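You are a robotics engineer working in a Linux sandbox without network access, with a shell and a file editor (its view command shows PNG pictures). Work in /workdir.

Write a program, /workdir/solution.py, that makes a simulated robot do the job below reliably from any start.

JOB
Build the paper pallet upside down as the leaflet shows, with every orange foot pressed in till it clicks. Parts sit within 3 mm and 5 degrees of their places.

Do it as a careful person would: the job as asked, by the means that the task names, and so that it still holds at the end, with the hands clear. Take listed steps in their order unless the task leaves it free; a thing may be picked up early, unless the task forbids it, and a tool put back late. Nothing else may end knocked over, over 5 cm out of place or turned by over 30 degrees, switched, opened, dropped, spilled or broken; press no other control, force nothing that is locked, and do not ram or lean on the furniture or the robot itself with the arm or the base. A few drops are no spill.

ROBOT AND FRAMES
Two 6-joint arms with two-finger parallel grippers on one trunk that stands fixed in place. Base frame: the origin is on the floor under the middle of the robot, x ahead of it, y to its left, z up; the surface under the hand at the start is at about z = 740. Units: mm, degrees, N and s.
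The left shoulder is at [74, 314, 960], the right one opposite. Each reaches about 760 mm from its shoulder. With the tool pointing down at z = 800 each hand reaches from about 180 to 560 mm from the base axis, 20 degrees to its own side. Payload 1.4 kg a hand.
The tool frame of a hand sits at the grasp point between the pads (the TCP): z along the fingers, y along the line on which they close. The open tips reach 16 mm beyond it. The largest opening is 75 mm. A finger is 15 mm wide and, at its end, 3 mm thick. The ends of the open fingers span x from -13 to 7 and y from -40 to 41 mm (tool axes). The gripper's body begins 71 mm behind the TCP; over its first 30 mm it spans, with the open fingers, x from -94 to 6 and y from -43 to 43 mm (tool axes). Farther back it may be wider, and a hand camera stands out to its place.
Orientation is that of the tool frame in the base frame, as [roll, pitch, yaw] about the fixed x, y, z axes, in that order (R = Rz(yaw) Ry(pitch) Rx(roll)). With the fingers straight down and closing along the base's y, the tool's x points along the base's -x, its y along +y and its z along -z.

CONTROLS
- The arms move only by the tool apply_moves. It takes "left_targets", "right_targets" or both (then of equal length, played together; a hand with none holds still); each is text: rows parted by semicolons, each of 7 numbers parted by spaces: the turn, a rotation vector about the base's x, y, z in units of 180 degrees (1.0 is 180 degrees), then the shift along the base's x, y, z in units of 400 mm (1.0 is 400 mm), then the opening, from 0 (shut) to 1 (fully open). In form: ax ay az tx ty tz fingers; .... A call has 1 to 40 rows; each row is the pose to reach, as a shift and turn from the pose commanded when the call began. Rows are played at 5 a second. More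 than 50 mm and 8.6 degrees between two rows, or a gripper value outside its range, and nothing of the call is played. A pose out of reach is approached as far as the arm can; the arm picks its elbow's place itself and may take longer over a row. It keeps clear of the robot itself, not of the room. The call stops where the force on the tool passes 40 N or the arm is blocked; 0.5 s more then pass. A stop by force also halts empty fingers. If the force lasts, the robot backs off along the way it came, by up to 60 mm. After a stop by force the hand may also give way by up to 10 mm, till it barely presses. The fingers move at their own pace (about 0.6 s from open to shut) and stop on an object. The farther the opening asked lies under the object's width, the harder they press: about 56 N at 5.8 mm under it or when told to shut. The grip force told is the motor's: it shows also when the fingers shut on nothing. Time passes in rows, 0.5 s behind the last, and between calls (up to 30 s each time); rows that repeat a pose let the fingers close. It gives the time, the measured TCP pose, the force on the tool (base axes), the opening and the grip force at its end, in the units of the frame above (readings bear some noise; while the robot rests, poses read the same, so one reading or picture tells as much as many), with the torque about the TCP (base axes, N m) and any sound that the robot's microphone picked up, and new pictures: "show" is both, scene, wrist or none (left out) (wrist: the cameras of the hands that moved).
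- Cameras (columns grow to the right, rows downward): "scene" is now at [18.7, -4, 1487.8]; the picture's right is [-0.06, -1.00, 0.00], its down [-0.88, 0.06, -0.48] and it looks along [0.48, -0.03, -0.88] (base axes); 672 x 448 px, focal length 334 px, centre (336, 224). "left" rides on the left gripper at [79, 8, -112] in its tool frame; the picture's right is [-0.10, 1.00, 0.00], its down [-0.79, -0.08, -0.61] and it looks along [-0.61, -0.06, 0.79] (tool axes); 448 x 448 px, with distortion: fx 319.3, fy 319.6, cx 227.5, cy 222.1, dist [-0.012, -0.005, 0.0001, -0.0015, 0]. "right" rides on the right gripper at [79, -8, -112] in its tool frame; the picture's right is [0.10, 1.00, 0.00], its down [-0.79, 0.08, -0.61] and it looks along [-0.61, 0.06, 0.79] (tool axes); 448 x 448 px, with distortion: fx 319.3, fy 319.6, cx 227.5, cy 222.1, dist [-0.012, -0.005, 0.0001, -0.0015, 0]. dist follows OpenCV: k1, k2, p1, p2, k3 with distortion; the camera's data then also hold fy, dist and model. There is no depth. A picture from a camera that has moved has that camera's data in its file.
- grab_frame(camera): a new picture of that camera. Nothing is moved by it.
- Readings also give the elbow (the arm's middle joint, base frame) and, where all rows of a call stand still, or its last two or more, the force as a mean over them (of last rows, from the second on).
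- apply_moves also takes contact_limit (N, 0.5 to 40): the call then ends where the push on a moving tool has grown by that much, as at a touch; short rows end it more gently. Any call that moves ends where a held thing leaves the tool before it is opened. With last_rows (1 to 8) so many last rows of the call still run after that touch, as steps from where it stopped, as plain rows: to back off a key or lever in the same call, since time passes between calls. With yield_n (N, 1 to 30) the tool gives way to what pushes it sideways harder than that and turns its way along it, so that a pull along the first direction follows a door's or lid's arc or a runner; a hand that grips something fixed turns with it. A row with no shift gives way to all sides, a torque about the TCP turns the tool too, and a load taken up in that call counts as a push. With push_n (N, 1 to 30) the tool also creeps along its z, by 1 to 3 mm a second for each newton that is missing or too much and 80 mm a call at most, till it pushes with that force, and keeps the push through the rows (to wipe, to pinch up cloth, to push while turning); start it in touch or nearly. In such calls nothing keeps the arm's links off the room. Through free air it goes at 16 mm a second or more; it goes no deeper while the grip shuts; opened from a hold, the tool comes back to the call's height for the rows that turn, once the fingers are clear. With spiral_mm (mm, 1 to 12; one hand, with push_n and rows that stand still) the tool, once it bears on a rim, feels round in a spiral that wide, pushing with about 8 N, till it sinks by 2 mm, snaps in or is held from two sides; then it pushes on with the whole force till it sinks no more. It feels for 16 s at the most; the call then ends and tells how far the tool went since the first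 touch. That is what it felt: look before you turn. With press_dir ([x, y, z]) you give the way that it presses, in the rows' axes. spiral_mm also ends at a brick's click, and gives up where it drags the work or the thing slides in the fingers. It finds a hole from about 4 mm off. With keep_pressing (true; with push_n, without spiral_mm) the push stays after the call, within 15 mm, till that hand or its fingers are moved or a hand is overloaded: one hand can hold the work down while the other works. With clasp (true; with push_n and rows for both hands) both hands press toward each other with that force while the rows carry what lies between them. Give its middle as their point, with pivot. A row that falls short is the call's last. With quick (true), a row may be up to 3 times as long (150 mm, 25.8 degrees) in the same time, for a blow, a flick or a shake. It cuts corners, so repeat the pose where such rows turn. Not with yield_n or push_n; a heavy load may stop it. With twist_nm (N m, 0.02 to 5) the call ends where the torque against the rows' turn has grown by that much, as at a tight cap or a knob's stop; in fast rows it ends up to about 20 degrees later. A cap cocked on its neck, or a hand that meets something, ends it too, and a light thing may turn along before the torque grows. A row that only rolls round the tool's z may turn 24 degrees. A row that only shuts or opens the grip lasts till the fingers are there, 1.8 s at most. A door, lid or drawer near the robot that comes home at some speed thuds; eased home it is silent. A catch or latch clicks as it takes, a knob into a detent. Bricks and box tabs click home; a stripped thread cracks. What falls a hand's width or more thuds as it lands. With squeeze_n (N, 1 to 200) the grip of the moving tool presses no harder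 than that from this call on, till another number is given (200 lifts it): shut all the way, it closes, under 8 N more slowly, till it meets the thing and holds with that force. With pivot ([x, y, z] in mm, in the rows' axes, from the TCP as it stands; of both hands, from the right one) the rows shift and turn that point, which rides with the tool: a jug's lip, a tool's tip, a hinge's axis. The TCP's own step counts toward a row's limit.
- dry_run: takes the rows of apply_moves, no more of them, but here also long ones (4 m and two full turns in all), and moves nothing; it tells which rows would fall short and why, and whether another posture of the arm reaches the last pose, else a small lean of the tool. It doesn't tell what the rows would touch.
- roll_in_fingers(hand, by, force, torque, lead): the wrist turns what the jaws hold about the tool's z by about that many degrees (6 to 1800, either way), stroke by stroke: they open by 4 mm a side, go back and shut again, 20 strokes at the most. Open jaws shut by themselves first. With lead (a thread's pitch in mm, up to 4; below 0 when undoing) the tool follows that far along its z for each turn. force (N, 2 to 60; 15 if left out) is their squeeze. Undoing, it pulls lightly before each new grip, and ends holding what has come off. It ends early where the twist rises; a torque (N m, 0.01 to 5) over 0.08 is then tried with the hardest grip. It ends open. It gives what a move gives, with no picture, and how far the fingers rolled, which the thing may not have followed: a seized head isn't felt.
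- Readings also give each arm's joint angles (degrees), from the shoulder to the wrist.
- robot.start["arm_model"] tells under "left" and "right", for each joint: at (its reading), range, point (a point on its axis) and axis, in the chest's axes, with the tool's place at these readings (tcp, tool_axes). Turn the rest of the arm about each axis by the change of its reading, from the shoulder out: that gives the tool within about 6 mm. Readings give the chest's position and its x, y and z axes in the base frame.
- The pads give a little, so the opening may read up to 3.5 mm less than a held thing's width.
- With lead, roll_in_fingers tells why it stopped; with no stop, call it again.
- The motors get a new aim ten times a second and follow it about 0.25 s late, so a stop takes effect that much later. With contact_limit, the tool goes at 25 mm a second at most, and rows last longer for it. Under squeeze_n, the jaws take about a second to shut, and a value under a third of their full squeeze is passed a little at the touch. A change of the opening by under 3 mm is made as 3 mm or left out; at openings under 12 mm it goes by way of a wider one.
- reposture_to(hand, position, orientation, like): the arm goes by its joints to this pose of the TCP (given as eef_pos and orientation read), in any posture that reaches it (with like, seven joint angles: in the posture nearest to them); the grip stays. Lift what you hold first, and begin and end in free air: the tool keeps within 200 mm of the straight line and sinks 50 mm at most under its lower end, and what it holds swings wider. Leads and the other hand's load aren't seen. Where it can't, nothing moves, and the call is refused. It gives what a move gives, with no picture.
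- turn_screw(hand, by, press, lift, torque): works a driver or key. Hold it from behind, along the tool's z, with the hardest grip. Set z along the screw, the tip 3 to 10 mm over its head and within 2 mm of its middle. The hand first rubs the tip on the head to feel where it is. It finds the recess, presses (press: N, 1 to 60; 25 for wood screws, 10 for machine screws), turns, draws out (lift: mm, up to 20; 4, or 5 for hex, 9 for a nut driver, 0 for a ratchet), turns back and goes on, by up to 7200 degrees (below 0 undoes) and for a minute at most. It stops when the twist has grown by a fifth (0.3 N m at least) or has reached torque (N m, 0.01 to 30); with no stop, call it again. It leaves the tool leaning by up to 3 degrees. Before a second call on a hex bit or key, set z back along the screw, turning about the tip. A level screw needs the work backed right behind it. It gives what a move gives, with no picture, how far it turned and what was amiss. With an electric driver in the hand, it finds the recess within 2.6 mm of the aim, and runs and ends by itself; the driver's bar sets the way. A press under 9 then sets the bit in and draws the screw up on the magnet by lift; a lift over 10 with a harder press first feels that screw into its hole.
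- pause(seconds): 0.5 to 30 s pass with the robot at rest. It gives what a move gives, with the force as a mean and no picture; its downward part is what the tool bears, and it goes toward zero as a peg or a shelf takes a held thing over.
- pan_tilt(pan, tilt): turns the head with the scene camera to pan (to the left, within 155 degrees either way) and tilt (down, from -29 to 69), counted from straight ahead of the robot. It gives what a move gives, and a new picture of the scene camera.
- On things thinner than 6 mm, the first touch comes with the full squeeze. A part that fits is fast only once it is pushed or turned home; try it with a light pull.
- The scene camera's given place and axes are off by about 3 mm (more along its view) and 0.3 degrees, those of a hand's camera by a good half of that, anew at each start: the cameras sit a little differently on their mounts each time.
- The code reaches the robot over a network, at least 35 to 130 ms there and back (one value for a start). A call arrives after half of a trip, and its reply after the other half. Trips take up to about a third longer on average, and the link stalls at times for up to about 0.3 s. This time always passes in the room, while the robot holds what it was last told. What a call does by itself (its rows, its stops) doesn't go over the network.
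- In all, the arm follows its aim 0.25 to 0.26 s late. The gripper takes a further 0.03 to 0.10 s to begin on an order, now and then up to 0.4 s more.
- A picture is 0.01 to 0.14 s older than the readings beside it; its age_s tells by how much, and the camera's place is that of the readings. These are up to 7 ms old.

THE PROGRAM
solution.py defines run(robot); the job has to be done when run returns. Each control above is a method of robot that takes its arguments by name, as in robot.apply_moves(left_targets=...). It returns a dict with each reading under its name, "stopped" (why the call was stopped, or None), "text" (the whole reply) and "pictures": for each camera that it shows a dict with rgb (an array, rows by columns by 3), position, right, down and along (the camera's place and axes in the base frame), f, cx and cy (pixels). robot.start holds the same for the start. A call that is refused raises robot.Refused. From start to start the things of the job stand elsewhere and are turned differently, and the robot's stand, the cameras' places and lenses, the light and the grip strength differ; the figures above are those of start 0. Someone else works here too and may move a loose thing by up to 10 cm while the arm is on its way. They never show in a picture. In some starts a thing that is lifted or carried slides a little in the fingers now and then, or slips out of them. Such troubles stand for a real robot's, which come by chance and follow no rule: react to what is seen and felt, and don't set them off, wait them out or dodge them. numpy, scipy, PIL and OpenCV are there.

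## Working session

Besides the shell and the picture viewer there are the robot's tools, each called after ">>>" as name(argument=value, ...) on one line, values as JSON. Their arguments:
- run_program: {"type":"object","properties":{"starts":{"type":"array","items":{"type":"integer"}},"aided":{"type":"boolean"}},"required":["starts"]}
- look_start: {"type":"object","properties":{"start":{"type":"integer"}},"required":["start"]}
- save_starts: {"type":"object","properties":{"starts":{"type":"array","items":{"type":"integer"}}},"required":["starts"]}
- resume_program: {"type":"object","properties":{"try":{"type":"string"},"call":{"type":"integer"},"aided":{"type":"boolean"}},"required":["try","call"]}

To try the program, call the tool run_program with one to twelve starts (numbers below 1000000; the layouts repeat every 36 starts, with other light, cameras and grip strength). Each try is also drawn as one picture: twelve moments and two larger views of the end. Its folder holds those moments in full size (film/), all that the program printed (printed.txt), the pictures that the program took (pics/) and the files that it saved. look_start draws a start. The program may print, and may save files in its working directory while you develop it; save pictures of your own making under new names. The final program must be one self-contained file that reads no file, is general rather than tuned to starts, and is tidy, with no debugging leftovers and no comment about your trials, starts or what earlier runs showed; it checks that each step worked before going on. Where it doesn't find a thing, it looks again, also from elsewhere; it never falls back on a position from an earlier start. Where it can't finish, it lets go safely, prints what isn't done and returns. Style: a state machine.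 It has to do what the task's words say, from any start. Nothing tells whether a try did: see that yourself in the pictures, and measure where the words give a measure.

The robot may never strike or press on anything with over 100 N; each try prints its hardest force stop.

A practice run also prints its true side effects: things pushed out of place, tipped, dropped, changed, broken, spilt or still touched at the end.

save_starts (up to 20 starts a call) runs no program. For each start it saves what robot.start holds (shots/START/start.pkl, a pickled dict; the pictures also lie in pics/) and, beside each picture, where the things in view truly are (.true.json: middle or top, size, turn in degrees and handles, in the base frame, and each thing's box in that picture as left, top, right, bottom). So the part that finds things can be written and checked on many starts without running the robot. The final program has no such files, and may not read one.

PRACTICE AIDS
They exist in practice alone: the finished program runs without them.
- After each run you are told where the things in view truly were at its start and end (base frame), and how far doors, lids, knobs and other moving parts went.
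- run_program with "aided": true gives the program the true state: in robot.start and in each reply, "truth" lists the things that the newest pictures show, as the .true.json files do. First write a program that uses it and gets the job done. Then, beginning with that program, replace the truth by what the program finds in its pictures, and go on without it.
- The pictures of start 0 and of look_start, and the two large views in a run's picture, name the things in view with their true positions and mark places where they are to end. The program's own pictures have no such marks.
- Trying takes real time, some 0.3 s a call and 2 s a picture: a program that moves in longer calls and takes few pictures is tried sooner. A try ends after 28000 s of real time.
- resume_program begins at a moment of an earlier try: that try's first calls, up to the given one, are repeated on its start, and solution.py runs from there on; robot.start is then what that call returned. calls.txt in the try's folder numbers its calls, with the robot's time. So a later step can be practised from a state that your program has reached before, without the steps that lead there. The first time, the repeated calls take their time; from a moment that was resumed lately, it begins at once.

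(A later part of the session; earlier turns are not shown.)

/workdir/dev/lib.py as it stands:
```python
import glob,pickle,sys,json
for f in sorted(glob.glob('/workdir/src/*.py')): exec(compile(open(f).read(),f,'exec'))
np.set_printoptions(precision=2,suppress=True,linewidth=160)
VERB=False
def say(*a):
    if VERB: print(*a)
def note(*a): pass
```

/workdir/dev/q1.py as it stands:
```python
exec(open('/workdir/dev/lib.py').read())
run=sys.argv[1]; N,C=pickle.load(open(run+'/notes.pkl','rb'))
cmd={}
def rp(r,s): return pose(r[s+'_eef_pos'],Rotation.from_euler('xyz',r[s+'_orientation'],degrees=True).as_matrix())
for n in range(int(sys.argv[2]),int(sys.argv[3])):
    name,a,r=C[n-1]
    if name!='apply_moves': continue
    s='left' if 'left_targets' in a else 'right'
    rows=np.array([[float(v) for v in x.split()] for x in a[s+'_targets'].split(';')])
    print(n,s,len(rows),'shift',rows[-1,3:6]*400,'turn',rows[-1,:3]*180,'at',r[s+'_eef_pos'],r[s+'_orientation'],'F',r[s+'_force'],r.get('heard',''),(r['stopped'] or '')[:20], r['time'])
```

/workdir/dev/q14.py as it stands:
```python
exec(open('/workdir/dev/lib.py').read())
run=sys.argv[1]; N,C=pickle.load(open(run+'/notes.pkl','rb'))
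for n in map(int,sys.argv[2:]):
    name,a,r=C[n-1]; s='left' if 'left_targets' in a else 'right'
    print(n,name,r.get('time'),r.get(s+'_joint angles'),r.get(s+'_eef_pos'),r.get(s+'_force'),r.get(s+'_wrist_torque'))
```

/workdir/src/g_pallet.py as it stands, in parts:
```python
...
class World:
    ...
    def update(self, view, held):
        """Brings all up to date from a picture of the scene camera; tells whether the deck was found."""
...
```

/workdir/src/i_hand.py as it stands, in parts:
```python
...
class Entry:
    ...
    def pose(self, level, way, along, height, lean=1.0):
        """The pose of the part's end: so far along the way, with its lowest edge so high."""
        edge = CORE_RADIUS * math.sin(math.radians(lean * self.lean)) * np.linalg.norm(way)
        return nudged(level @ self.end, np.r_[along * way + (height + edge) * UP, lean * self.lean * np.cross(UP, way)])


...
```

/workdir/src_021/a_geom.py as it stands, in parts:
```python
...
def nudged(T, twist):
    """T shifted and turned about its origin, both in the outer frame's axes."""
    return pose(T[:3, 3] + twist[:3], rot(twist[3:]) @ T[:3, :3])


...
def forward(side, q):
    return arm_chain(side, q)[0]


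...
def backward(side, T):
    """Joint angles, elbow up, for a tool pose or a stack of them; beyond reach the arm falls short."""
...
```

```bash
cd /workdir && python dev/q1.py runs/024_start10 130 165; python dev/q14.py runs/024_start10 131 135 136 137 138 139 140 141 142 143 155 156 157 160;  python dev/q1.py runs/024_start16 499 535; python dev/q14.py runs/024_start16 502 503 504 505 506 511 512
```

```text
130 left 26 shift [ 642.45 -209.25 -148.33] turn [ 17.62 -63.15 -51.72] at [725.7, 311.0, 877.3] [-179.7, 60.9, 167.2] F [-7.3, -1.5, 0.2]   273.1
132 left 6 shift [ 20.81   4.3  -54.13] turn [0.63 2.46 1.55] at [753.8, 314.0, 831.9] [-179.8, 60.5, 167.9] F [-9.8, -1.5, 0.2]   275.1
134 left 6 shift [ 17.66  -4.07 -21.42] turn [ 0.01 -0.23 -0.04] at [772.1, 313.3, 804.9] [-179.8, 60.2, 168.2] F [-7.8, 0.5, 2.2]   277.1
135 left 4 shift [-5.82  0.53 44.69] turn [ 0.36 -3.39 -1.6 ] at [764.5, 314.1, 831.2] [179.5, 61.5, 167.3] F [10.5, 0.5, -0.6]   278.6
136 left 4 shift [  8.83  -4.67 -38.92] turn [-0.46  3.42  1.56] at [781.9, 311.8, 824.9] [179.2, 62.2, 167.5] F [-7.0, 0.0, 0.9]   280.1
137 left 6 shift [0. 0. 0.] turn [0. 0. 0.] at [775.3, 317.9, 807.1] [178.2, 60.6, 167.8] F [-8.1, 0.3, -3.7]  stopped in row 1 (le 282.0
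138 left 5 shift [ 2.34  1.22 64.78] turn [ 0.38 -1.55  0.22] at [771.9, 318.1, 856.1] [178.1, 60.6, 167.7] F [1.9, 0.3, -3.0]  stopped in row 5 (le 283.8
139 left 6 shift [-0.79  1.1  65.08] turn [ 0.46 -1.87  0.17] at [758.6, 317.6, 844.5] [-179.6, 56.1, 169.7] F [1.9, 0.1, -2.6]  stopped in row 5 (le 285.3
140 left 6 shift [-1.16  1.24 63.65] turn [ 0.48 -1.75  0.17] at [745.9, 318.1, 841.3] [-178.1, 52.3, 171.0] F [1.9, 0.0, -2.6]  stopped in row 5 (le 286.9
141 left 6 shift [-1.8   1.57 62.88] turn [ 0.51 -1.74  0.17] at [729.5, 316.3, 839.5] [-176.7, 48.0, 172.0] F [-4.2, -0.6, -1.8]  stopped in row 5 (le 288.4
142 left 6 shift [-1.96  1.33 62.68] turn [ 0.52 -1.81  0.12] at [712.8, 315.3, 840.9] [-175.6, 44.0, 172.8] F [6.7, 0.8, 1.0]  stopped in row 6 (le 290.2
143 left 6 shift [-2.25  1.3  61.81] turn [ 0.52 -1.79  0.09] at [709.9, 315.6, 890.9] [-176.1, 45.3, 172.6] F [-2.8, -0.7, -1.5]   292.0
144 left 25 shift [-620.69  202.08  109.51] turn [-13.51  48.46  50.81] at [101.5, 525.1, 1022.7] [-179.6, 0.0, -135.0] F [1.3, 0.9, 2.1]   297.6
146 left 26 shift [ 652.04 -202.64 -153.92] turn [ 20.15 -68.88 -50.27] at [743.4, 313.6, 868.9] [178.1, 67.3, 165.5] F [-6.9, -0.8, 1.9]   303.9
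148 left 5 shift [ 25.04  14.14 -47.76] turn [0.2  2.29 2.46] at [774.7, 325.6, 829.2] [178.8, 67.3, 167.5] F [-9.4, -0.6, 1.3]   305.7
150 left 5 shift [ 19.18 -17.34 -17.76] turn [-0.09 -0.24 -1.03] at [804.4, 319.5, 843.5] [175.1, 71.5, 163.9] F [-5.2, -0.3, 3.2]   307.5
151 left 6 shift [-3.54  5.1  38.52] turn [ 0.92 -3.65 -1.4 ] at [782.5, 319.9, 813.7] [178.9, 66.4, 167.1] F [9.9, 1.3, -2.3]   309.4
152 left 4 shift [ -3.58 -11.38 -50.67] turn [-0.96  3.38  1.39] at [783.3, 307.5, 799.1] [179.6, 66.4, 167.6] F [-8.3, -0.8, 2.7]   310.8
153 left 6 shift [0. 0. 0.] turn [0. 0. 0.] at [783.5, 308.3, 798.6] [179.7, 66.3, 168.1] F [-8.6, -0.3, 2.4]   313.4
154 left 7 shift [  4.66   5.4  101.09] turn [ 0.42 -1.74  0.4 ] at [784.8, 310.4, 860.5] [-179.9, 65.9, 168.6] F [-1.9, -0.5, -2.4]   315.5
156 left 33 shift [-187.43 -456.65  -26.5 ] turn [ -1.47   2.13 -27.96] at [761.6, 309.7, 826.0] [-175.6, 56.6, 172.5] F [-4.9, -0.8, -2.5]  stopped in row 5 (le 317.2
157 left 5 shift [-0.12  0.85 62.69] turn [ 0.11 -1.53  0.43] at [752.0, 308.7, 822.9] [-174.7, 53.8, 173.2] F [4.3, 0.5, -1.3]  stopped in row 4 (le 318.5
158 left 5 shift [ 0.16  0.76 60.54] turn [ 0.14 -1.4   0.4 ] at [734.6, 307.7, 835.4] [-173.5, 49.3, 174.2] F [-0.1, -0.9, -0.8]  stopped in row 5 (le 320.4
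159 left 5 shift [-1.98  0.56 59.33] turn [ 0.15 -1.37  0.41] at [714.0, 306.6, 849.7] [-172.4, 44.6, 174.9] F [-8.9, -0.7, -1.9]  stopped in row 5 (le 322.3
160 left 5 shift [-4.38  0.08 57.85] turn [ 0.14 -1.37  0.2 ] at [693.5, 305.0, 853.2] [-171.5, 39.5, 175.6] F [3.6, 0.7, 0.3]  stopped in row 5 (le 324.1
161 left 5 shift [-6.6   0.16 55.7 ] turn [ 0.23 -1.22  0.36] at [673.6, 303.7, 858.6] [-170.8, 35.3, 176.0] F [-24.6, -2.3, -8.5]   325.7
162 left 32 shift [-344.13  278.54  -49.48] turn [-92.66  25.32 134.2 ] at [652.1, 302.9, 841.5] [-170.0, 29.6, 176.5] F [-8.2, -1.1, -2.5]  stopped in row 3 (le 326.9
163 left 31 shift [-321.18  280.18  -14.05] turn [-83.55  24.82 138.75] at [631.0, 301.9, 844.1] [-169.3, 24.6, 176.8] F [8.2, 0.3, -0.3]  stopped in row 5 (le 328.4
164 left 27 shift [-299.27  282.11  -16.68] turn [-77.52  24.46 142.58] at [338.0, 586.5, 845.1] [-173.6, -30.3, -22.2] F [0.3, -0.5, 1.5]   334.5
131 grab_frame None None None None None
135 apply_moves 278.6 [-4.0, 72.9, 0.0, 42.8, 3.7, 75.9, -8.1] [764.5, 314.1, 831.2] [10.5, 0.5, -0.6] [-0.02, 0.1, 0.03]
136 apply_moves 280.1 [-3.5, 83.2, 0.0, 23.8, 11.7, 76.7, -7.6] [781.9, 311.8, 824.9] [-7.0, 0.0, 0.9] [0.02, -0.02, -0.07]
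137 apply_moves 282.0 [-3.8, 81.5, 0.0, 30.2, 8.4, 77.9, -7.9] [775.3, 317.9, 807.1] [-8.1, 0.3, -3.7] [-0.04, 0.02, 0.02]
138 apply_moves 283.8 [-3.8, 75.6, 0.0, 31.0, 13.5, 77.9, -8.0] [771.9, 318.1, 856.1] [1.9, 0.3, -3.0] [0.0, 0.06, -0.01]
139 apply_moves 285.3 [-3.8, 75.5, 0.0, 30.5, 18.7, 78.0, -8.0] [758.6, 317.6, 844.5] [1.9, 0.1, -2.6] [-0.01, 0.07, -0.01]
140 apply_moves 286.9 [-3.9, 74.7, 0.0, 30.4, 23.6, 78.0, -8.0] [745.9, 318.1, 841.3] [1.9, 0.0, -2.6] [-0.02, 0.07, 0.0]
141 apply_moves 288.4 [-3.8, 73.2, 0.0, 31.1, 28.8, 78.0, -8.0] [729.5, 316.3, 839.5] [-4.2, -0.6, -1.8] [0.02, 0.06, 0.03]
142 apply_moves 290.2 [-3.8, 71.4, 0.0, 32.1, 33.6, 78.1, -8.1] [712.8, 315.3, 840.9] [6.7, 0.8, 1.0] [0.03, 0.1, 0.0]
143 apply_moves 292.0 [-3.9, 68.0, 0.0, 28.2, 39.5, 78.1, -8.1] [709.9, 315.6, 890.9] [-2.8, -0.7, -1.5] [-0.01, 0.01, 0.02]
155 grab_frame None None None None None
156 apply_moves 317.2 [-3.6, 78.4, 0.0, 29.4, 16.6, 76.3, -6.3] [761.6, 309.7, 826.0] [-4.9, -0.8, -2.5] [0.0, 0.09, 0.0]
157 apply_moves 318.5 [-3.6, 77.1, 0.0, 30.7, 19.3, 76.3, -6.3] [752.0, 308.7, 822.9] [4.3, 0.5, -1.3] [-0.02, 0.07, -0.01]
160 apply_moves 324.1 [-3.6, 70.1, 0.0, 29.9, 41.6, 76.5, -6.3] [693.5, 305.0, 853.2] [3.6, 0.7, 0.3] [-0.02, 0.08, 0.01]
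499 right 13 shift [ 233.69 -152.68  -24.63] turn [  5.97 -12.4  -26.7 ] at [613.9, -135.8, 908.3] [177.1, 29.8, -167.0] F [-7.9, -2.6, -2.1]   921.6
503 right 4 shift [  5.51  19.26 -26.61] turn [0.33 1.11 0.49] at [622.4, -118.0, 889.0] [176.9, 30.7, -166.2] F [-29.5, -9.6, -2.4] snap  924.7
504 right 5 shift [  0.79   0.55 -24.93] turn [-0.14  0.13 -0.01] at [609.8, -122.0, 857.2] [177.1, 25.7, -166.1] F [7.9, 2.0, 0.4]  stopped in row 2 (ri 925.5
505 right 5 shift [-7.01 -1.72 60.02] turn [ 0.59 -1.72 -0.18] at [586.0, -130.1, 854.4] [177.4, 19.7, -166.0] F [-0.5, -0.8, -0.6]  stopped in row 5 (ri 927.0
506 right 5 shift [-8.08 -2.08 58.  ] turn [ 0.59 -1.57 -0.13] at [563.5, -137.3, 867.6] [177.7, 15.3, -165.9] F [-4.2, -1.8, -2.8]  stopped in row 5 (ri 928.7
507 right 5 shift [-8.91 -2.57 54.89] turn [ 0.47 -1.44 -0.09] at [559.2, -139.2, 882.1] [177.6, 15.6, -165.9] F [8.1, 2.4, 0.8]  stopped in row 5 (ri 930.6
508 right 5 shift [-9.4  -2.7  54.27] turn [ 0.54 -1.4  -0.02] at [561.8, -138.3, 893.5] [177.5, 17.1, -165.9] F [-9.2, -3.7, -3.9]  stopped in row 5 (ri 932.1
509 right 5 shift [-11.22  -3.06  52.92] turn [ 0.56 -1.26  0.02] at [562.7, -138.5, 904.2] [177.5, 18.1, -166.0] F [0.7, 0.5, -0.8]  stopped in row 5 (ri 933.8
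510 right 5 shift [-12.17  -3.68  52.18] turn [ 0.49 -1.27 -0.07] at [558.7, -139.8, 903.5] [177.6, 17.0, -166.0] F [2.9, 1.0, -0.8]  stopped in row 5 (ri 935.4
511 right 5 shift [-12.13  -3.81  53.12] turn [ 0.48 -1.41 -0.11] at [565.3, -138.3, 935.3] [177.3, 21.5, -166.1] F [4.4, 0.6, 0.0]  stopped in row 5 (ri 937.3
512 right 26 shift [-470.78 -383.28   87.63] turn [  3.56  23.5  -58.43] at [100.8, -526.4, 1036.6] [-179.4, 2.1, 135.1] F [2.1, -3.1, 1.9]   943.2
514 right 21 shift [ 305.63  385.4  -136.62] turn [  1.63 -11.26  65.32] at [396.8, -138.8, 900.4] [176.5, 11.1, -159.0] F [-4.6, -2.8, 0.1]   948.2
516 right 4 shift [ -5.17  -6.38 -39.27] turn [-2.13  1.39 -0.58] at [400.8, -139.9, 871.0] [177.2, 10.8, -159.4] F [0.8, -0.4, 1.2]   949.7
517 right 4 shift [ -0.83   0.54 -14.68] turn [-0.22  0.05  0.  ] at [400.7, -139.6, 856.6] [177.2, 10.8, -159.5] F [-0.2, -0.1, 1.9]   951.1
518 right 5 shift [  0.17  -1.64 -10.34] turn [0.69 0.06 0.11] at [401.3, -139.5, 852.4] [177.1, 10.9, -159.5] F [0.3, 0.4, 5.5]   952.7
519 right 2 shift [-18.28 -10.28 -25.64] turn [-2.74  4.57  0.08] at [400.7, -141.5, 849.2] [177.2, 10.6, -159.6] F [0.6, 1.2, 16.0]   953.7
520 right 2 shift [-5.81 -3.22 -7.89] turn [-0.82  1.38  0.03] at [401.0, -141.3, 847.8] [177.1, 10.6, -159.6] F [1.8, 2.2, 20.5] snap  954.7
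521 right 2 shift [24.09 13.51 33.53] turn [ 3.56 -5.94 -0.11] at [401.5, -140.2, 851.2] [176.8, 11.0, -159.7] F [-0.7, -0.5, 8.7]   955.6
522 right 6 shift [ 1.62  1.68 81.99] turn [ 0.45 -2.55 -0.11] at [397.2, -142.4, 906.4] [177.2, 10.7, -159.6] F [-1.1, -0.6, -2.0]   957.4
523 right 12 shift [206.44   8.28 -21.75] turn [  4.6  -14.25  -6.36] at [608.8, -128.4, 902.0] [176.6, 28.3, -166.6] F [-8.1, -2.2, -1.3]   960.5
527 right 4 shift [27.32 19.12 -8.44] turn [ 2.12 -5.   -0.51] at [615.4, -123.0, 875.6] [176.5, 27.8, -166.8] F [-9.4, -2.0, 0.2]  stopped in row 4 (ri 963.5
528 right 5 shift [-10.34  -3.29  57.84] turn [ 0.33 -1.44 -0.31] at [586.0, -133.4, 856.6] [177.2, 19.9, -166.6] F [-3.2, 0.0, 1.1]  stopped in row 4 (ri 964.9
529 right 5 shift [-6.95 -2.78 58.44] turn [ 0.35 -1.79 -0.25] at [566.2, -139.6, 864.3] [177.5, 15.6, -166.5] F [6.4, 2.4, 0.4]  stopped in row 5 (ri 966.6
530 right 9 shift [52.17 21.34 78.09] turn [  5.11 -17.88   0.26] at [599.1, -125.2, 898.0] [177.1, 26.3, -166.3] F [-0.5, -0.4, -1.1]  stopped in row 9 (ri 969.4
531 right 7 shift [19.76  1.1  41.89] turn [ 3.07 -6.72 -0.48] at [618.3, -121.3, 941.8] [176.0, 34.0, -167.0] F [0.4, 0.9, -1.3]   971.4
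533 right 6 shift [ -0.32  -6.68 -92.51] turn [-4.29  8.3   0.02] at [618.4, -122.6, 883.1] [176.6, 29.0, -166.7] F [2.0, 0.7, 2.2]  stopped in row 6 (ri 973.4
534 right 28 shift [-524.01 -399.34  139.99] turn [  5.26  31.66 -57.46] at [102.1, -526.7, 1024.8] [-179.9, -0.4, 135.3] F [1.4, -2.8, 1.8]   979.6
502 grab_frame None None None None None
503 apply_moves 924.7 [17.4, 63.7, 0.0, 30.8, 54.7, 88.7, 3.0] [622.4, -118.0, 889.0] [-29.5, -9.6, -2.4] [-0.04, 0.08, 0.04]
504 apply_moves 925.5 [17.3, 66.3, 0.0, 31.4, 56.4, 88.5, 3.0] [609.8, -122.0, 857.2] [7.9, 2.0, 0.4] [0.0, 0.08, 0.0]
505 apply_moves 927.0 [17.2, 66.6, 0.0, 30.3, 63.3, 88.5, 3.0] [586.0, -130.1, 854.4] [-0.5, -0.8, -0.6] [0.01, 0.04, 0.01]
506 apply_moves 928.7 [17.2, 64.4, 0.0, 31.1, 69.2, 88.5, 2.9] [563.5, -137.3, 867.6] [-4.2, -1.8, -2.8] [0.0, 0.0, 0.02]
511 apply_moves 937.3 [17.0, 56.8, 0.0, 30.8, 70.9, 88.5, 2.9] [565.3, -138.3, 935.3] [4.4, 0.6, 0.0] [-0.03, 0.05, 0.02]
512 apply_moves 943.2 [-74.8, -1.7, 0.0, 93.0, 86.6, 89.5, -29.9] [100.8, -526.4, 1036.6] [2.1, -3.1, 1.9] [-0.05, 0.04, -0.03]
```

```bash
cd /workdir && cat dev/lib.py | head -30; cat > dev/q21.py <<'EOF'
# commanded joints against readings:  q21.py RUN from to
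exec(open('/workdir/dev/lib.py').read())
def rp(r,s): return pose(r[s+'_eef_pos'],Rotation.from_euler('xyz',r[s+'_orientation'],degrees=True).as_matrix())
def trace(run):
    N,C=pickle.load(open(run+'/notes.pkl','rb')); cmd={}; last={}
    for n,(name,a,r) in enumerate(C,1):
        if name=='apply_moves':
            s='left' if 'left_targets' in a else 'right'
            rows=np.array([[float(v) for v in x.split()] for x in a[s+'_targets'].split(';')])
            if s not in cmd:
                cmd[s]=forward(s,np.array([-75.0,0,95,85,90,-30])); continue
            P=[nudged(cmd[s],np.r_[x[3:6]*400,x[:3]*180]) for x in rows]
            Q=np.array([backward(s,p) for p in [cmd[s]]+P])
            cmd[s]=rp(r,s) if r['stopped'] else P[-1]
            yield n,s,Q,np.delete(r[s+'_joint angles'],2),r
if __name__=='__main__':
    for n,s,Q,q,r in trace(sys.argv[1]):
        if int(sys.argv[2])<=n<int(sys.argv[3]): print(n,s,'elbow aims',Q[:,2][-7:],'aim',Q[-1],'read-aim',q-Q[-1],'F',r[s+'_force'],(r['stopped'] or '')[:17])
EOF
python dev/q21.py runs/024_start10 128 145; python dev/q21.py runs/024_start10 145 158;  python dev/q21.py runs/024_start16 498 506; python dev/q21.py runs/024_start16 522 529
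```

```text
import glob,pickle,sys,json
for f in sorted(glob.glob('/workdir/src/*.py')): exec(compile(open(f).read(),f,'exec'))
np.set_printoptions(precision=2,suppress=True,linewidth=160)
VERB=False
def say(*a):
    if VERB: print(*a)
def note(*a): pass
128 left elbow aims [91.63 93.3  94.98 94.98 94.98 94.98 94.98] aim [-74.98   0.18  94.98  85.34  91.45 -31.16] read-aim [-0.02 -0.88  0.42  0.06 -1.05  1.26] F [1.1, 2.6, 1.5] 
130 left elbow aims [63.09 61.5  59.93 59.93 59.93 59.93 59.93] aim [-4.77 59.32 59.93 -0.06 75.07 -9.43] read-aim [ 0.67 -2.72  3.57  0.16 -0.07  1.03] F [-7.3, -1.5, 0.2] 
132 left elbow aims [59.93 58.65 55.75 52.56 48.99 44.89 44.89] aim [-4.53 72.35 44.89  4.3  77.03 -9.23] read-aim [ 0.53 -2.95  3.91 -1.9  -1.23  1.13] F [-9.8, -1.5, 0.2] 
134 left elbow aims [44.89 42.88 39.65 35.95 31.5  25.53 25.53] aim [-4.02 84.36 25.53 11.37 77.44 -8.97] read-aim [ 0.22 -3.46  5.97 -2.97 -1.14  1.07] F [-7.8, 0.5, 2.2] 
135 left elbow aims [25.53 34.56 38.58 41.98 41.98] aim [ -4.42  72.43  41.98   3.7   75.75 -10.08] read-aim [0.42 0.47 0.82 0.   0.15 1.98] F [10.5, 0.5, -0.6] 
136 left elbow aims [41.98 34.52 28.22 23.34 23.34] aim [-3.63 84.79 23.34 13.11 77.68 -8.7 ] read-aim [ 0.13 -1.59  0.46 -1.41 -0.98  1.1 ] F [-7.0, 0.0, 0.9] 
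137 left elbow aims [23.34 23.34 23.34 23.34 23.34 23.34 23.34] aim [-3.63 84.79 23.34 13.11 77.68 -8.7 ] read-aim [-0.17 -3.29  6.86 -4.71  0.22  0.8 ] F [-8.1, 0.3, -3.7] stopped in row 1 
138 left elbow aims [30.06 28.96 28.47 27.64 26.43 26.43] aim [-3.75 76.65 26.43 15.5  78.26 -8.07] read-aim [-0.05 -1.05  4.57 -2.   -0.36  0.07] F [1.9, 0.3, -3.0] stopped in row 5 
139 left elbow aims [31.04 28.5  26.36 23.73 23.88 24.05 24.05] aim [-3.79 72.36 24.05 21.86 78.22 -8.21] read-aim [-0.01  3.14  6.45 -3.16 -0.22  0.21] F [1.9, 0.1, -2.6] stopped in row 5 
140 left elbow aims [30.53 27.96 25.41 24.67 23.94 23.99 23.99] aim [-3.83 72.14 23.99 26.92 78.26 -8.21] read-aim [-0.07  2.56  6.41 -3.32 -0.26  0.21] F [1.9, 0.0, -2.6] stopped in row 5 
141 left elbow aims [30.01 27.02 24.07 23.65 23.34 23.34 23.34] aim [-3.97 71.59 23.34 32.04 78.26 -8.28] read-aim [ 0.17  1.61  7.76 -3.24 -0.26  0.28] F [-4.2, -0.6, -1.8] stopped in row 5 
142 left elbow aims [30.98 27.59 24.49 24.14 23.81 23.86 23.86] aim [-3.88 70.19 23.86 37.24 78.28 -8.32] read-aim [ 0.08  1.21  8.24 -3.64 -0.18  0.22] F [6.7, 0.8, 1.0] stopped in row 6 
143 left elbow aims [32.12 28.54 25.24 24.63 24.04 24.09 24.09] aim [-3.88 68.82 24.09 42.47 78.32 -8.34] read-aim [-0.02 -0.82  4.11 -2.97 -0.22  0.24] F [-2.8, -0.7, -1.5] 
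144 left elbow aims [90.96 94.65 98.34 98.34 98.34 98.34 98.34] aim [-75.74  -0.52  98.34  84.88  90.9  -30.47] read-aim [ 1.34  0.02 -2.94  0.42 -1.2   1.17] F [1.3, 0.9, 2.1] 
146 left elbow aims [67.49 65.82 64.16 64.16 64.16 64.16 64.16] aim [ -4.88  60.94  64.16 -10.32  73.51  -7.1 ] read-aim [ 0.48 -1.14  0.74 -0.78  0.99 -0.3 ] F [-6.9, -0.8, 1.9] 
148 left elbow aims [64.16 58.99 55.21 50.96 46.13 46.13] aim [-5.45 74.61 46.13 -3.81 75.39 -6.62] read-aim [ 0.35 -1.01  0.47 -2.79 -0.39 -0.28] F [-9.4, -0.6, 1.3] 
150 left elbow aims [46.13 40.16 36.19 31.32 24.45 24.45] aim [-3.86 87.26 24.45  4.89 75.84 -6.26] read-aim [-0.44 -1.66 -2.05 -3.89 -0.34 -0.34] F [-5.2, -0.3, 3.2] 
151 left elbow aims [24.45 26.38 28.08 33.16 37.03 40.25 40.25] aim [-4.56 76.55 40.25 -3.51 74.21 -7.79] read-aim [-0.04  2.85 -2.65  1.01  0.79  0.59] F [9.9, 1.3, -2.3] 
152 left elbow aims [40.25 36.14 35.8  36.02 36.02] aim [-3.31 83.14 36.02 -2.9  76.3  -5.96] read-aim [-0.09 -1.94  1.08 -1.   -0.4  -0.54] F [-8.3, -0.8, 2.7] 
153 left elbow aims [36.02 36.02 36.02 36.02 36.02 36.02 36.02] aim [-3.31 83.14 36.02 -2.9  76.3  -5.96] read-aim [-0.09 -1.84  1.08 -1.1   0.1  -0.24] F [-8.6, -0.3, 2.4] 
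154 left elbow aims [35.52 35.91 34.44 34.18 33.59 32.62 32.62] aim [-3.66 74.03 32.62  7.91 76.49 -6.23] read-aim [ 0.06  2.17  0.08 -2.01 -0.09  0.03] F [-1.9, -0.5, -2.4] 
156 left elbow aims [49.82 51.33 54.01 56.04 57.49 57.49 57.49] aim [39.39 64.23 57.49 -6.62 89.34  1.99] read-aim [-42.99  14.17 -28.09  23.22 -13.04  -8.29] F [-4.9, -0.8, -2.5] stopped in row 5 
157 left elbow aims [29.48 27.94 26.25 24.44 24.65 24.65] aim [-3.62 74.16 24.65 23.98 76.73 -6.04] read-aim [ 0.02  2.94  6.05 -4.68 -0.43 -0.26] F [4.3, 0.5, -1.3] stopped in row 4 
498 right elbow aims [77.87 75.69 74.41 73.01 71.47 69.78 69.78] aim [42.8  35.79 69.78 57.94 87.46  2.6 ] read-aim [ 1.5   2.01 -0.28  0.86  0.74  1.6 ] F [-0.2, 0.7, -1.8] 
499 right elbow aims [44.53 39.08 33.37 33.37 33.37 33.37 33.37] aim [15.41 61.05 33.37 55.52 87.98  1.76] read-aim [ 0.49 -1.25  0.23  1.18  0.62  0.74] F [-7.9, -2.6, -2.1] 
503 right elbow aims [33.37 29.18 26.38 23.34 23.34] aim [16.97 69.15 23.34 58.37 87.96  2.99] read-aim [ 0.43 -5.45  7.46 -3.67  0.74  0.01] F [-29.5, -9.6, -2.4] 
504 right elbow aims [23.34 30.47 30.92 31.25 31.54 31.54] aim [17.03 67.86 31.54 51.62 88.07  3.01] read-aim [ 0.27 -1.56 -0.14  4.78  0.43 -0.01] F [7.9, 2.0, 0.4] stopped in row 2 
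505 right elbow aims [31.13 25.82 23.34 23.34 23.34 23.34] aim [17.34 63.61 23.34 65.41 88.63  3.28] read-aim [-0.14  2.99  6.96 -2.11 -0.13 -0.28] F [-0.5, -0.8, -0.6] stopped in row 5 
522 right elbow aims [99.78 97.03 95.92 94.7  93.36 91.92 91.92] aim [24.03 23.98 91.92 54.38 88.45  3.92] read-aim [-0.33 -0.88  0.68 -0.88 -0.65 -0.72] F [-1.1, -0.6, -2.0] 
523 right elbow aims [50.43 39.57 27.83 27.83 27.83 27.83 27.83] aim [16.46 65.05 27.83 62.48 88.69  2.63] read-aim [ 0.14 -3.75  3.77 -3.88 -0.49  0.17] F [-8.1, -2.2, -1.3] 
527 right elbow aims [27.83 23.93 23.34 23.34 23.34] aim [17.4  69.19 23.34 57.41 88.86  4.18] read-aim [-0.5  -4.19  7.06 -0.81 -0.66 -0.88] F [-9.4, -2.0, 0.2] stopped in row 4 
528 right elbow aims [29.94 24.42 23.34 23.34 23.34 23.34] aim [16.97 61.94 23.34 65.3  88.5   3.56] read-aim [-0.17  3.56  8.46 -2.7  -0.1  -0.36] F [-3.2, 0.0, 1.1] stopped in row 4 
```

```bash
cd /workdir && cat > dev/q22.py <<'EOF'
__name__='x'
exec(open('/workdir/dev/q21.py').read())
rows=[]
for run in sys.argv[1:]:
    dirty={}
    for n,s,Q,q,r in trace(run):
        if not dirty.get(s): rows.append((Q[1:,2].min(),Q[-1,2],*(q-Q[-1]),np.linalg.norm(r[s+'_force']),bool(r['stopped']),n,int(run.split('start')[1])))
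        if r['stopped'] or any('out of reach' in k for k in r): dirty[s]=True
R=np.array(rows)
for lo,hi in zip([20,25,28,31,34,37,40,45,50,60,80],[25,28,31,34,37,40,45,50,60,80,180]):
    m=(R[:,1]>=lo)&(R[:,1]<hi)
    if m.any(): print(lo,hi,m.sum(),'elbow err pct',np.percentile(R[m,4],[0,5,50,95,100]),'sh',np.percentile(R[m,3],[0,5,50,95,100]),'F',np.percentile(R[m,8],[50,95,100]),'stops',R[m,9].sum())
m=(np.abs(R[:,4])>2.8)&(R[:,8]<14)
for r in R[m][:60]: print(r[[11,10]].astype(int),r[:9])
EOF
python dev/q22.py runs/021_* runs/024_*
```

```text
20 25 65 elbow err pct [-5.74 -3.54  3.36 10.64 14.66] sh [-8.3  -6.65 -2.78  0.85  3.31] F [ 5.54 10.18 35.19] stops 1.0
25 28 35 elbow err pct [-8.67 -5.27 -1.42 11.52 14.47] sh [-7.81 -6.43 -0.98  3.11  3.69] F [ 6.41  9.06 10.1 ] stops 0.0
28 31 33 elbow err pct [-7.51 -4.68  0.49  9.65 12.26] sh [-8.27 -6.51 -1.84  1.44  2.8 ] F [ 6.87 10.12 10.61] stops 0.0
31 34 41 elbow err pct [-14.36 -10.32   0.23   8.95  11.82] sh [-6.23 -5.82 -0.85  3.53  8.52] F [ 5.47 10.55 11.67] stops 1.0
34 37 64 elbow err pct [-7.75 -6.51  0.68 10.58 12.14] sh [-7.96 -6.93 -1.79  1.42  2.07] F [ 8.97 12.74 19.11] stops 0.0
37 40 66 elbow err pct [-12.75  -3.34   1.42   8.72   9.6 ] sh [-9.42 -6.25 -1.5   2.47  5.39] F [ 7.19 10.33 20.41] stops 1.0
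40 45 127 elbow err pct [-10.12  -4.29   2.44   7.23  10.54] sh [-10.77  -5.33  -1.92   2.45   6.26] F [ 8.31 10.53 18.47] stops 0.0
45 50 170 elbow err pct [-7.77 -3.99  0.48  6.06  8.53] sh [-7.61 -5.04 -1.41  2.53  4.51] F [ 7.48 10.99 20.12] stops 0.0
50 60 483 elbow err pct [-4.68 -3.5   0.18  5.64  8.77] sh [-8.71 -4.62 -1.23  1.79  3.46] F [ 3.98  9.55 21.9 ] stops 2.0
60 80 1068 elbow err pct [-6.04 -3.06  0.45  4.05  7.39] sh [-10.12  -4.1   -1.26   1.67   4.53] F [ 2.87  7.87 22.02] stops 2.0
80 180 4471 elbow err pct [-36.99  -2.15   0.54   3.6    5.15] sh [-8.69 -3.52 -1.57  0.93 37.75] F [ 2.54  5.74 37.59] stops 2.0
[ 0 61] [90.4  90.4   0.   -3.4   3.3  -0.57  0.27  0.79  4.43]
[ 0 63] [90.58 90.58  0.49 -3.12  3.02 -0.34 -0.38  1.79  5.38]
[ 0 65] [89.91 89.91  0.26 -3.6   3.39 -1.01 -0.2   1.5   4.81]
[ 0 77] [58.33 58.33  0.53 -4.2   4.77 -3.78  0.56  0.84  8.1 ]
[ 0 79] [58.33 58.33  0.53 -4.    4.57 -3.28  0.56  1.04  8.8 ]
[ 0 80] [61.57 61.57  0.54 -0.45  3.43 -2.73  0.37  1.17  2.46]
[ 0 98] [47.52 47.52  0.09 -4.98  4.28 -2.97 -0.27  1.82 10.23]
[  0 104] [48.27 48.27  0.04 -4.08  4.23 -3.3   0.46  1.84  9.52]
[  0 106] [48.27 48.27  0.14 -3.58  3.83 -2.8   0.46  1.84  9.4 ]
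[  0 125] [54.8  54.8  -0.07 -3.83  4.3  -3.98 -0.51  1.99  9.47]
[  0 127] [54.8  54.8  -0.17 -3.73  3.9  -3.68 -0.61  2.09  1.34]
[  0 153] [86.35 86.35  0.12 -3.71  5.15 -1.36  1.79  1.13  5.  ]
[  0 155] [89.41 89.97 -0.15 -3.43  2.83 -0.74  0.2  -0.16  1.37]
[  0 159] [84.13 84.13  0.18 -0.38  3.87 -1.64  0.66  0.13  2.77]
[  0 161] [32.56 34.65  1.34  2.07 -7.75  6.6  -0.83  0.85  0.81]
[  0 163] [34.9  64.57  0.8  -0.53 -3.27  4.28 -0.55  0.76  0.86]
[  0 167] [57.94 61.77  0.61 -0.51 -3.17  4.19 -0.55  0.71  1.9 ]
[  0 169] [43.69 43.69  0.72 -0.26 -3.79  3.47 -0.36  2.12 10.65]
[  0 171] [38.81 60.51  0.45 -0.45 -3.11  3.95 -0.61  0.54  1.46]
[  0 173] [56.36 60.4   0.45 -0.54 -3.2   3.75 -0.55  0.6   2.16]
[  0 177] [37.53 60.34  0.5  -0.17 -3.64  4.48 -0.51  0.61  1.37]
[  0 179] [55.67 60.01  0.49 -0.28 -3.51  4.41 -0.59  0.68  1.43]
[  0 181] [40.96 40.96  0.55 -0.35 -3.46  3.16 -0.52  1.82  9.2 ]
[  0 183] [35.74 59.45  0.5  -0.15 -3.75  4.27 -0.62  0.58  1.72]
[  0 187] [40.17 40.17  0.71  0.19 -4.47  4.15 -0.71  2.07 10.95]
[  0 189] [34.6  59.31  0.48 -0.22 -3.51  4.03 -0.48  0.47  1.91]
[  0 191] [54.84 58.92  0.5  -0.22 -3.72  4.41 -0.62  0.45  2.5 ]
[  0 195] [35.17 58.8   0.48 -0.13 -3.9   4.34 -0.59  0.45  1.24]
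[  0 197] [36.95 36.95  0.62 -0.36 -3.45  3.07 -0.93  1.81 10.19]
[  0 199] [32.38 58.24  0.52 -0.37 -3.44  4.05 -0.57  0.37  1.96]
[  0 201] [35.2  35.2   0.65 -0.01 -3.8   3.7  -1.05  2.16  9.5 ]
[  0 213] [106.94 106.94   0.79  -0.85   3.96  -2.06   1.71   1.24   2.9 ]
[  0 224] [32.71 33.78  1.19  2.6  -6.98  6.72 -0.8   0.83  4.18]
[  0 226] [34.9  63.72  0.61 -0.35 -3.12  4.09 -0.44  0.68  2.17]
[  0 230] [41.75 41.75  0.56  0.06 -3.35  3.07 -1.39  1.89  9.41]
[  0 232] [36.36 60.28  0.67 -0.36 -3.68  4.18 -0.39  0.73  1.67]
[  0 234] [56.3  60.99  0.58 -0.14 -3.49  4.28 -0.37  0.78  1.37]
[  0 236] [56.46 60.68  0.55 -0.22 -3.88  4.29 -0.62  0.46  1.5 ]
[  0 238] [56.62 61.46  0.51 -0.6  -2.96  3.99 -0.7   0.43  2.51]
[  0 242] [39.04 60.55  0.52 -0.62 -2.95  3.66 -0.66  0.55  2.25]
[  0 246] [37.82 60.34  0.62 -0.7  -2.84  3.71 -0.51  0.68  2.37]
[  0 248] [40.27 40.27  0.7   0.16 -4.07  3.76 -0.72  2.14 10.48]
[  0 250] [34.98 59.08  0.51 -0.18 -3.48  4.04 -0.49  0.38  1.36]
[  0 252] [53.48 57.67  0.44 -0.56 -3.07  3.84 -0.69  0.57  1.51]
[  0 254] [35.98 35.98  0.44  0.64 -4.78  3.95 -1.33  1.72  9.07]
[  0 258] [51.92 56.19  0.6  -0.2  -3.59  4.17 -0.62  0.62  1.63]
[  0 260] [51.   55.34  0.55 -0.38 -3.34  3.96 -0.58  0.74  1.4 ]
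[  0 262] [32.39 32.39  0.64  2.4  -8.59  6.26 -0.87  1.72  5.97]
[  0 264] [31.98 55.17  0.52 -0.31 -3.27  3.91 -0.5   0.53  1.52]
[  0 266] [31.57 31.57  0.47  1.02 -5.27  3.93 -1.49  1.84  8.25]
[  0 268] [ 31.52  31.9    0.75   8.52 -12.9    8.11  -0.22   1.64   2.7 ]
[  0 276] [128.85 128.85   1.23  -1.17   2.85  -0.48   1.82   1.66   3.34]
[  0 287] [32.51 32.51  1.34  3.44 -8.01  5.48 -0.56  1.08  6.96]
[  0 289] [32.96 62.93  0.59 -0.74 -2.83  3.78 -0.43  0.43  3.06]
[  0 291] [55.29 59.5   0.44 -0.28 -3.5   4.21 -0.72  0.55  1.73]
[  0 293] [54.89 59.54  0.41 -0.04 -3.84  4.48 -0.61  0.81  2.41]
[  0 295] [39.9  39.9   0.51  0.11 -3.4   2.98 -1.6   1.99  8.1 ]
[  0 297] [34.16 60.19  0.43 -0.47 -3.09  3.79 -0.61  0.43  1.53]
[  0 299] [54.73 58.99  0.44 -0.3  -3.69  4.26 -0.7   0.4   1.87]
[  0 301] [54.56 58.77  0.66 -0.39 -3.17  3.84 -0.42  0.56  1.99]
```

```bash
cd /workdir && cat dev/rv.py | head -40; cat dev/smoke.py
```

```text
exec(open('/workdir/dev/lib.py').read())
def note(*a): pass
class Run:
    def __init__(s,d):
        s.d=d; s.N,s.C=pickle.load(open(d+'/notes.pkl','rb'))
        files=sorted([f for f in glob.glob(d+'/pics/*.png') if '/000_' not in f],key=lambda f:int(f.split('/')[-1].split('_')[0]))
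        s.F=dict(zip([k+1 for k,c in enumerate(s.C) if c[0] in('grab_frame','pan_tilt')],files))
    def pic(s,n):
        p=json.load(open(s.F[n][:-3]+'json')); p['rgb']=cv2.imread(s.F[n])[:,:,::-1]; return p
    def get(s,note):
        v=View(s.pic(note['n'])); v.camera=note['camera'].copy(); v.free=np.unpackbits(note['free'])[:v.free.size].reshape(v.free.shape).copy()
        return v,[Part(k,a.copy()) for k,a in note['parts']]
    def note(s,n,tag): return [x for x in s.N if x['n']==n and x['tag']==tag][-1]
def draw(v,fit,sc=2.0):
    im=np.clip(255*(v.rgb[:,:,::-1]/255)**.75,0,255).astype(np.uint8); im=cv2.resize(im,None,fx=sc,fy=sc,interpolation=cv2.INTER_CUBIC).copy()
    if hasattr(fit,'debug'):
        for p,fo,o in zip(v.pixels(fit.debug[0]),fit.debug[4],fit.debug[5]):
            cv2.circle(im,tuple(np.round(((p+.5)*sc-.5)*8).astype(int).tolist()),8,(0,0,255) if not fo else (0,255,255) if abs(o)>1 else (0,255,0),-1,cv2.LINE_AA,3)
    return im
def sheet(ims,n=None):
    n=n or min(len(ims),int(1800/ims[0].shape[1])); ims=list(ims)
    while len(ims)%n: ims.append(ims[0]*0)
    cv2.imwrite('/workdir/dev/a.png',np.vstack([np.hstack(ims[i:i+n]) for i in range(0,len(ims),n)]))
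# replays recorded replies, whatever is asked: finds plain coding slips
import runpy,pickle,sys,os,glob,json,cv2
d=os.path.abspath(sys.argv[1]); N,C=pickle.load(open(d+'/notes.pkl','rb'))
files=sorted([f for f in glob.glob(d+'/pics/*.png') if '/000_' not in f],key=lambda f:int(f.split('/')[-1].split('_')[0]))
F=dict(zip([k for k,c in enumerate(C) if c[0] in('grab_frame','pan_tilt')],files))
class Done(BaseException): pass
class Robot:
    class Refused(Exception): pass
    start=pickle.load(open('/workdir/shots/%d/start.pkl'%(int(d.split('start')[-1])%36),'rb')); n=0
    def __getattr__(s,name):
        def call(**a):
            if s.n>=min(len(C),int(sys.argv[2])): raise Done()
            k=s.n
            while k<len(C) and (C[k][0]!=name or C[k][1].get('camera')!=a.get('camera')): k+=1
            if k>s.n+6: k=max(j for j in range(s.n) if C[j][0]==name.replace('pause','apply_moves') and C[j][1].get('camera')==a.get('camera'))
            else: s.n=k+1
            r=dict(C[k][2]); r.setdefault('stopped',None)
            if name=='grab_frame': p=json.load(open(F[k][:-3]+'json')); p['rgb']=cv2.imread(F[k])[:,:,::-1]; r['pictures']={a['camera']:p}
            return r
        return call
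os.makedirs('/tmp/smoke',exist_ok=True); os.chdir('/tmp/smoke')
try: runpy.run_path('/workdir/solution.py')['run'](Robot())
except Done: print('replayed')
```

```bash
cd /workdir && python - <<'EOF'
s=open('dev/q21.py').read()
s=s.replace("""            if s not in cmd:
                cmd[s]=forward(s,np.array([-75.0,0,95,85,90,-30])); continue
""","""            if s not in cmd: continue
""").replace("""        if name=='apply_moves':
""","""        if n-1 in ST:
            for h in pickle.loads(ST[n-1])[1].hands: cmd[h.side]=forward(h.side,h.aim)
        if name=='apply_moves':
""").replace("cmd={}; last={}","cmd={}; ST=pickle.load(open(run+'/states.pkl','rb'))")
s=s.replace("def rp(","import types; _m=sys.modules['sol']=types.ModuleType('sol'); vars(_m).update({k:v for k,v in globals().items() if isinstance(v,type)})\ndef rp(")
open('dev/q21.py','w').write(s)
EOF
python dev/q22.py runs/024_* | head -50;  python dev/q21.py runs/024_start10 128 139; python dev/q21.py runs/024_start16 498 505; python dev/q21.py runs/024_start16 522 529
```

```text
20 25 27 elbow err pct [-3.54 -3.27  0.46  5.4   6.86] sh [-4.43 -2.97 -1.39  3.64  4.16] F [ 4.81  8.66 31.12] stops 1.0
25 28 10 elbow err pct [-1.34 -0.91  0.87  3.49  3.65] sh [-2.8  -2.45 -1.55  1.18  2.51] F [5.68 9.23 9.56] stops 0.0
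28 31 17 elbow err pct [-3.34 -2.05 -0.3   3.19  3.25] sh [-2.95 -2.29 -0.8   2.03  2.13] F [5.54 8.7  9.05] stops 0.0
31 34 14 elbow err pct [-6.34 -6.25  0.4   2.47  3.16] sh [-5.07 -3.75 -1.65  0.21  1.32] F [ 7.84 14.04 14.81] stops 1.0
34 37 31 elbow err pct [-5.64 -1.07  0.12  2.57  2.97] sh [-6.81 -5.15 -1.46  1.89  1.97] F [ 9.09 12.24 19.11] stops 0.0
37 40 26 elbow err pct [-3.   -2.65  0.45  2.53  2.57] sh [-8.95 -6.47 -1.41  2.17  2.91] F [ 6.93 15.41 20.41] stops 0.0
40 45 44 elbow err pct [-3.19 -1.89  0.51  2.5   4.  ] sh [-3.51 -2.15  1.24  2.34  2.82] F [ 6.53 10.07 10.74] stops 0.0
45 50 96 elbow err pct [-4.57 -3.42  0.68  2.07  2.83] sh [-7.36 -5.05 -1.37  2.    2.77] F [ 8.04 13.08 20.12] stops 0.0
50 60 213 elbow err pct [-4.93 -3.22  0.51  1.92  3.67] sh [-8.09 -5.4  -1.28  2.04  3.67] F [ 6.28 15.69 21.9 ] stops 1.0
60 80 497 elbow err pct [-4.1  -2.28 -0.19  1.59  2.82] sh [-6.61 -1.79 -1.13  1.87  3.  ] F [ 2.91  7.63 21.01] stops 1.0
80 180 2849 elbow err pct [-36.71  -1.21  -0.44   1.38   2.78] sh [-8.98 -1.53 -0.86  1.44 37.85] F [ 2.44  5.63 37.59] stops 1.0
[ 10 130] [60.68 60.68  0.24 -2.13  2.82  0.33  0.37 -0.49  7.46]
[ 10 134] [28.65 28.65 -0.18 -1.74  2.85 -1.56 -0.67 -0.45  8.12]
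[ 10 137] [23.34 23.34 -0.57 -3.09  6.86 -4.9   0.69 -0.72  8.91]
[ 11 134] [31.61 40.   -0.12 -0.48 -3.    2.79  0.2   0.41  2.16]
[ 11 411] [ 69.71 112.91 -26.81  37.85 -36.71  40.81  -7.5  106.24   2.2 ]
[13 27] [23.34 23.34  0.22  4.16 -3.54  1.46 -0.46  0.26  2.44]
[ 13 108] [45.67 45.67  0.38 -2.12  2.83 -1.65 -0.66 -0.48  8.63]
[ 13 173] [28.15 28.15  0.5  -2.12  3.25 -1.54 -0.89 -0.44  8.06]
[ 13 574] [30.71 32.11 -0.05 -1.39 -6.21 -2.27  0.06 -0.3  11.39]
[ 13 575] [32.84 32.84 -0.15 -3.04 -6.34 -2.77 -0.04 -0.29 13.63]
[ 13 578] [29.34 29.34 -0.05  0.61 -3.34  0.84  0.04 -0.15  5.32]
[ 16 371] [57.13 57.13 -0.2  -2.94  3.67  0.14  0.29 -0.49  6.76]
[ 16 447] [27.87 38.14 -0.03  2.91 -2.84  2.82 -0.36 -0.54  9.49]
[ 16 455] [41.7  41.7  -0.21 -2.85  4.   -0.52 -0.65 -0.44  8.04]
[ 16 463] [46.96 46.96  0.06 -4.7  -3.36 -2.82  0.02 -0.15 11.63]
[ 16 476] [36.63 36.63 -0.41 -2.18  2.97 -1.6  -0.35  0.35  8.72]
[ 16 478] [26.8  26.8  -0.26 -2.03  3.3  -1.79  0.59 -0.43  6.3 ]
[ 16 480] [29.62 29.62 -0.24 -2.95  3.18 -1.94  0.61 -0.68  7.07]
[ 16 481] [26.35 26.35 -0.25 -2.8   3.65 -1.94 -0.69  0.01  8.84]
[ 16 487] [33.44 33.44 -0.28 -0.38  3.16 -1.2   0.07  0.08  3.31]
[ 19 452] [43.44 44.79  0.1  -3.51 -3.19 -3.34 -0.23 -0.17  8.91]
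[ 19 453] [45.6  45.6   0.1  -4.92 -3.9  -3.96 -0.21 -0.18 11.76]
[ 21 156] [23.34 24.2  -0.34 -2.7   3.4  -0.6  -0.9  -0.78  6.11]
[ 21 164] [23.34 24.23 -0.38 -2.62  3.07 -0.12 -0.67 -0.73  6.14]
[ 21 182] [23.34 23.34  0.16  3.78 -3.54  1.02  0.28 -0.36  2.98]
[  5 234] [48.25 58.16 -0.58  0.46 -4.26  3.17  0.92 -0.63  1.53]
[  5 236] [56.71 61.51 -0.51 -0.01 -3.61  2.73  1.09 -0.5   1.17]
[  5 237] [56.15 56.15  0.11  3.04 -2.85  1.64  0.58  0.24  1.62]
[  5 238] [56.73 64.8  -0.61  2.89 -3.    2.32  1.13 -0.7   7.41]
[  5 239] [64.8  64.8  -0.51  2.79 -2.9   2.22  1.03 -0.5   1.84]
[  5 240] [64.8  64.8  -0.41  2.69 -2.9   2.22  1.03 -0.5   4.12]
[  5 241] [51.58 51.58  0.25  3.67 -2.98  1.57 -0.58  0.52  2.06]
128 left elbow aims [92.48 94.1  95.72 95.72 95.72 95.72 95.72] aim [-75.59  -1.03  95.72  86.14  90.72 -30.46] read-aim [ 0.59  0.33 -0.32 -0.74 -0.32  0.56] F [1.1, 2.6, 1.5] 
130 left elbow aims [64.17 62.42 60.68 60.68 60.68 60.68 60.68] aim [-4.34 58.73 60.68 -0.23 74.63 -7.91] read-aim [ 0.24 -2.13  2.82  0.33  0.37 -0.49] F [-7.3, -1.5, 0.2] 
132 left elbow aims [60.68 59.48 56.67 53.57 50.11 46.18 46.18] aim [-4.12 71.51 46.18  3.84 76.57 -7.7 ] read-aim [ 0.12 -2.11  2.62 -1.44 -0.77 -0.4 ] F [-9.8, -1.5, 0.2] 
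134 left elbow aims [46.18 44.25 41.2  37.74 33.7  28.65 28.65] aim [-3.62 82.64 28.65  9.96 76.97 -7.45] read-aim [-0.18 -1.74  2.85 -1.56 -0.67 -0.45] F [-7.8, 0.5, 2.2] 
135 left elbow aims [28.65 36.35 40.07 43.25 43.25] aim [-4.01 71.59 43.25  3.27 75.3  -8.59] read-aim [ 0.01  1.31 -0.45  0.43  0.6   0.49] F [10.5, 0.5, -0.6] 
136 left elbow aims [43.25 36.4  30.79 23.34 23.34] aim [-3.23 84.59 23.34 13.3  77.21 -7.18] read-aim [-0.27 -1.39  0.46 -1.6  -0.51 -0.42] F [-7.0, 0.0, 0.9] 
137 left elbow aims [23.34 23.34 23.34 23.34 23.34 23.34 23.34] aim [-3.23 84.59 23.34 13.3  77.21 -7.18] read-aim [-0.57 -3.09  6.86 -4.9   0.69 -0.72] F [-8.1, 0.3, -3.7] stopped in row 1 
138 left elbow aims [30.06 28.96 28.47 27.64 26.43 26.43] aim [-3.75 76.65 26.43 15.5  78.26 -8.07] read-aim [-0.05 -1.05  4.57 -2.   -0.36  0.07] F [1.9, 0.3, -3.0] stopped in row 5 
498 right elbow aims [76.74 74.42 73.12 71.67 70.08 68.33 68.33] aim [44.1  36.29 68.33 59.53 88.25  3.75] read-aim [ 0.2   1.51  1.17 -0.73 -0.05  0.45] F [-0.2, 0.7, -1.8] 
499 right elbow aims [44.37 39.44 34.53 34.53 34.53 34.53 34.53] aim [16.35 60.03 34.53 56.04 88.88  2.49] read-aim [-0.45 -0.23 -0.93  0.66 -0.28  0.01] F [-7.9, -2.6, -2.1] 
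503 right elbow aims [34.53 30.56 28.06 24.55 24.55] aim [17.89 68.13 24.55 58.85 88.83  3.72] read-aim [-0.49 -4.43  6.25 -4.15 -0.13 -0.72] F [-29.5, -9.6, -2.4] 
504 right elbow aims [24.55 31.98 32.38 32.72 33.01 33.01] aim [17.95 66.72 33.01 51.97 88.94  3.74] read-aim [-0.65 -0.42 -1.61  4.43 -0.44 -0.74] F [7.9, 2.0, 0.4] stopped in row 2 
522 right elbow aims [100.1   96.86  95.58  94.2   92.7   91.1   91.1 ] aim [24.59 22.   91.1  55.02 89.24  4.4 ] read-aim [-0.89  1.1   1.5  -1.52 -1.44 -1.2 ] F [-1.1, -0.6, -2.0] 
523 right elbow aims [50.73 40.52 30.3  30.3  30.3  30.3  30.3 ] aim [16.89 62.22 30.3  60.66 89.51  2.93] read-aim [-0.29 -0.92  1.3  -2.06 -1.31 -0.13] F [-8.1, -2.2, -1.3] 
527 right elbow aims [30.3  27.52 24.5  23.34 23.34] aim [17.83 67.67 23.34 56.76 89.77  4.46] read-aim [-0.93 -2.67  7.06 -0.16 -1.57 -1.16] F [-9.4, -2.0, 0.2] stopped in row 4 
528 right elbow aims [29.94 24.42 23.34 23.34 23.34 23.34] aim [16.97 61.94 23.34 65.3  88.5   3.56] read-aim [-0.17  3.56  8.46 -2.7  -0.1  -0.36] F [-3.2, 0.0, 1.1] stopped in row 4 
```

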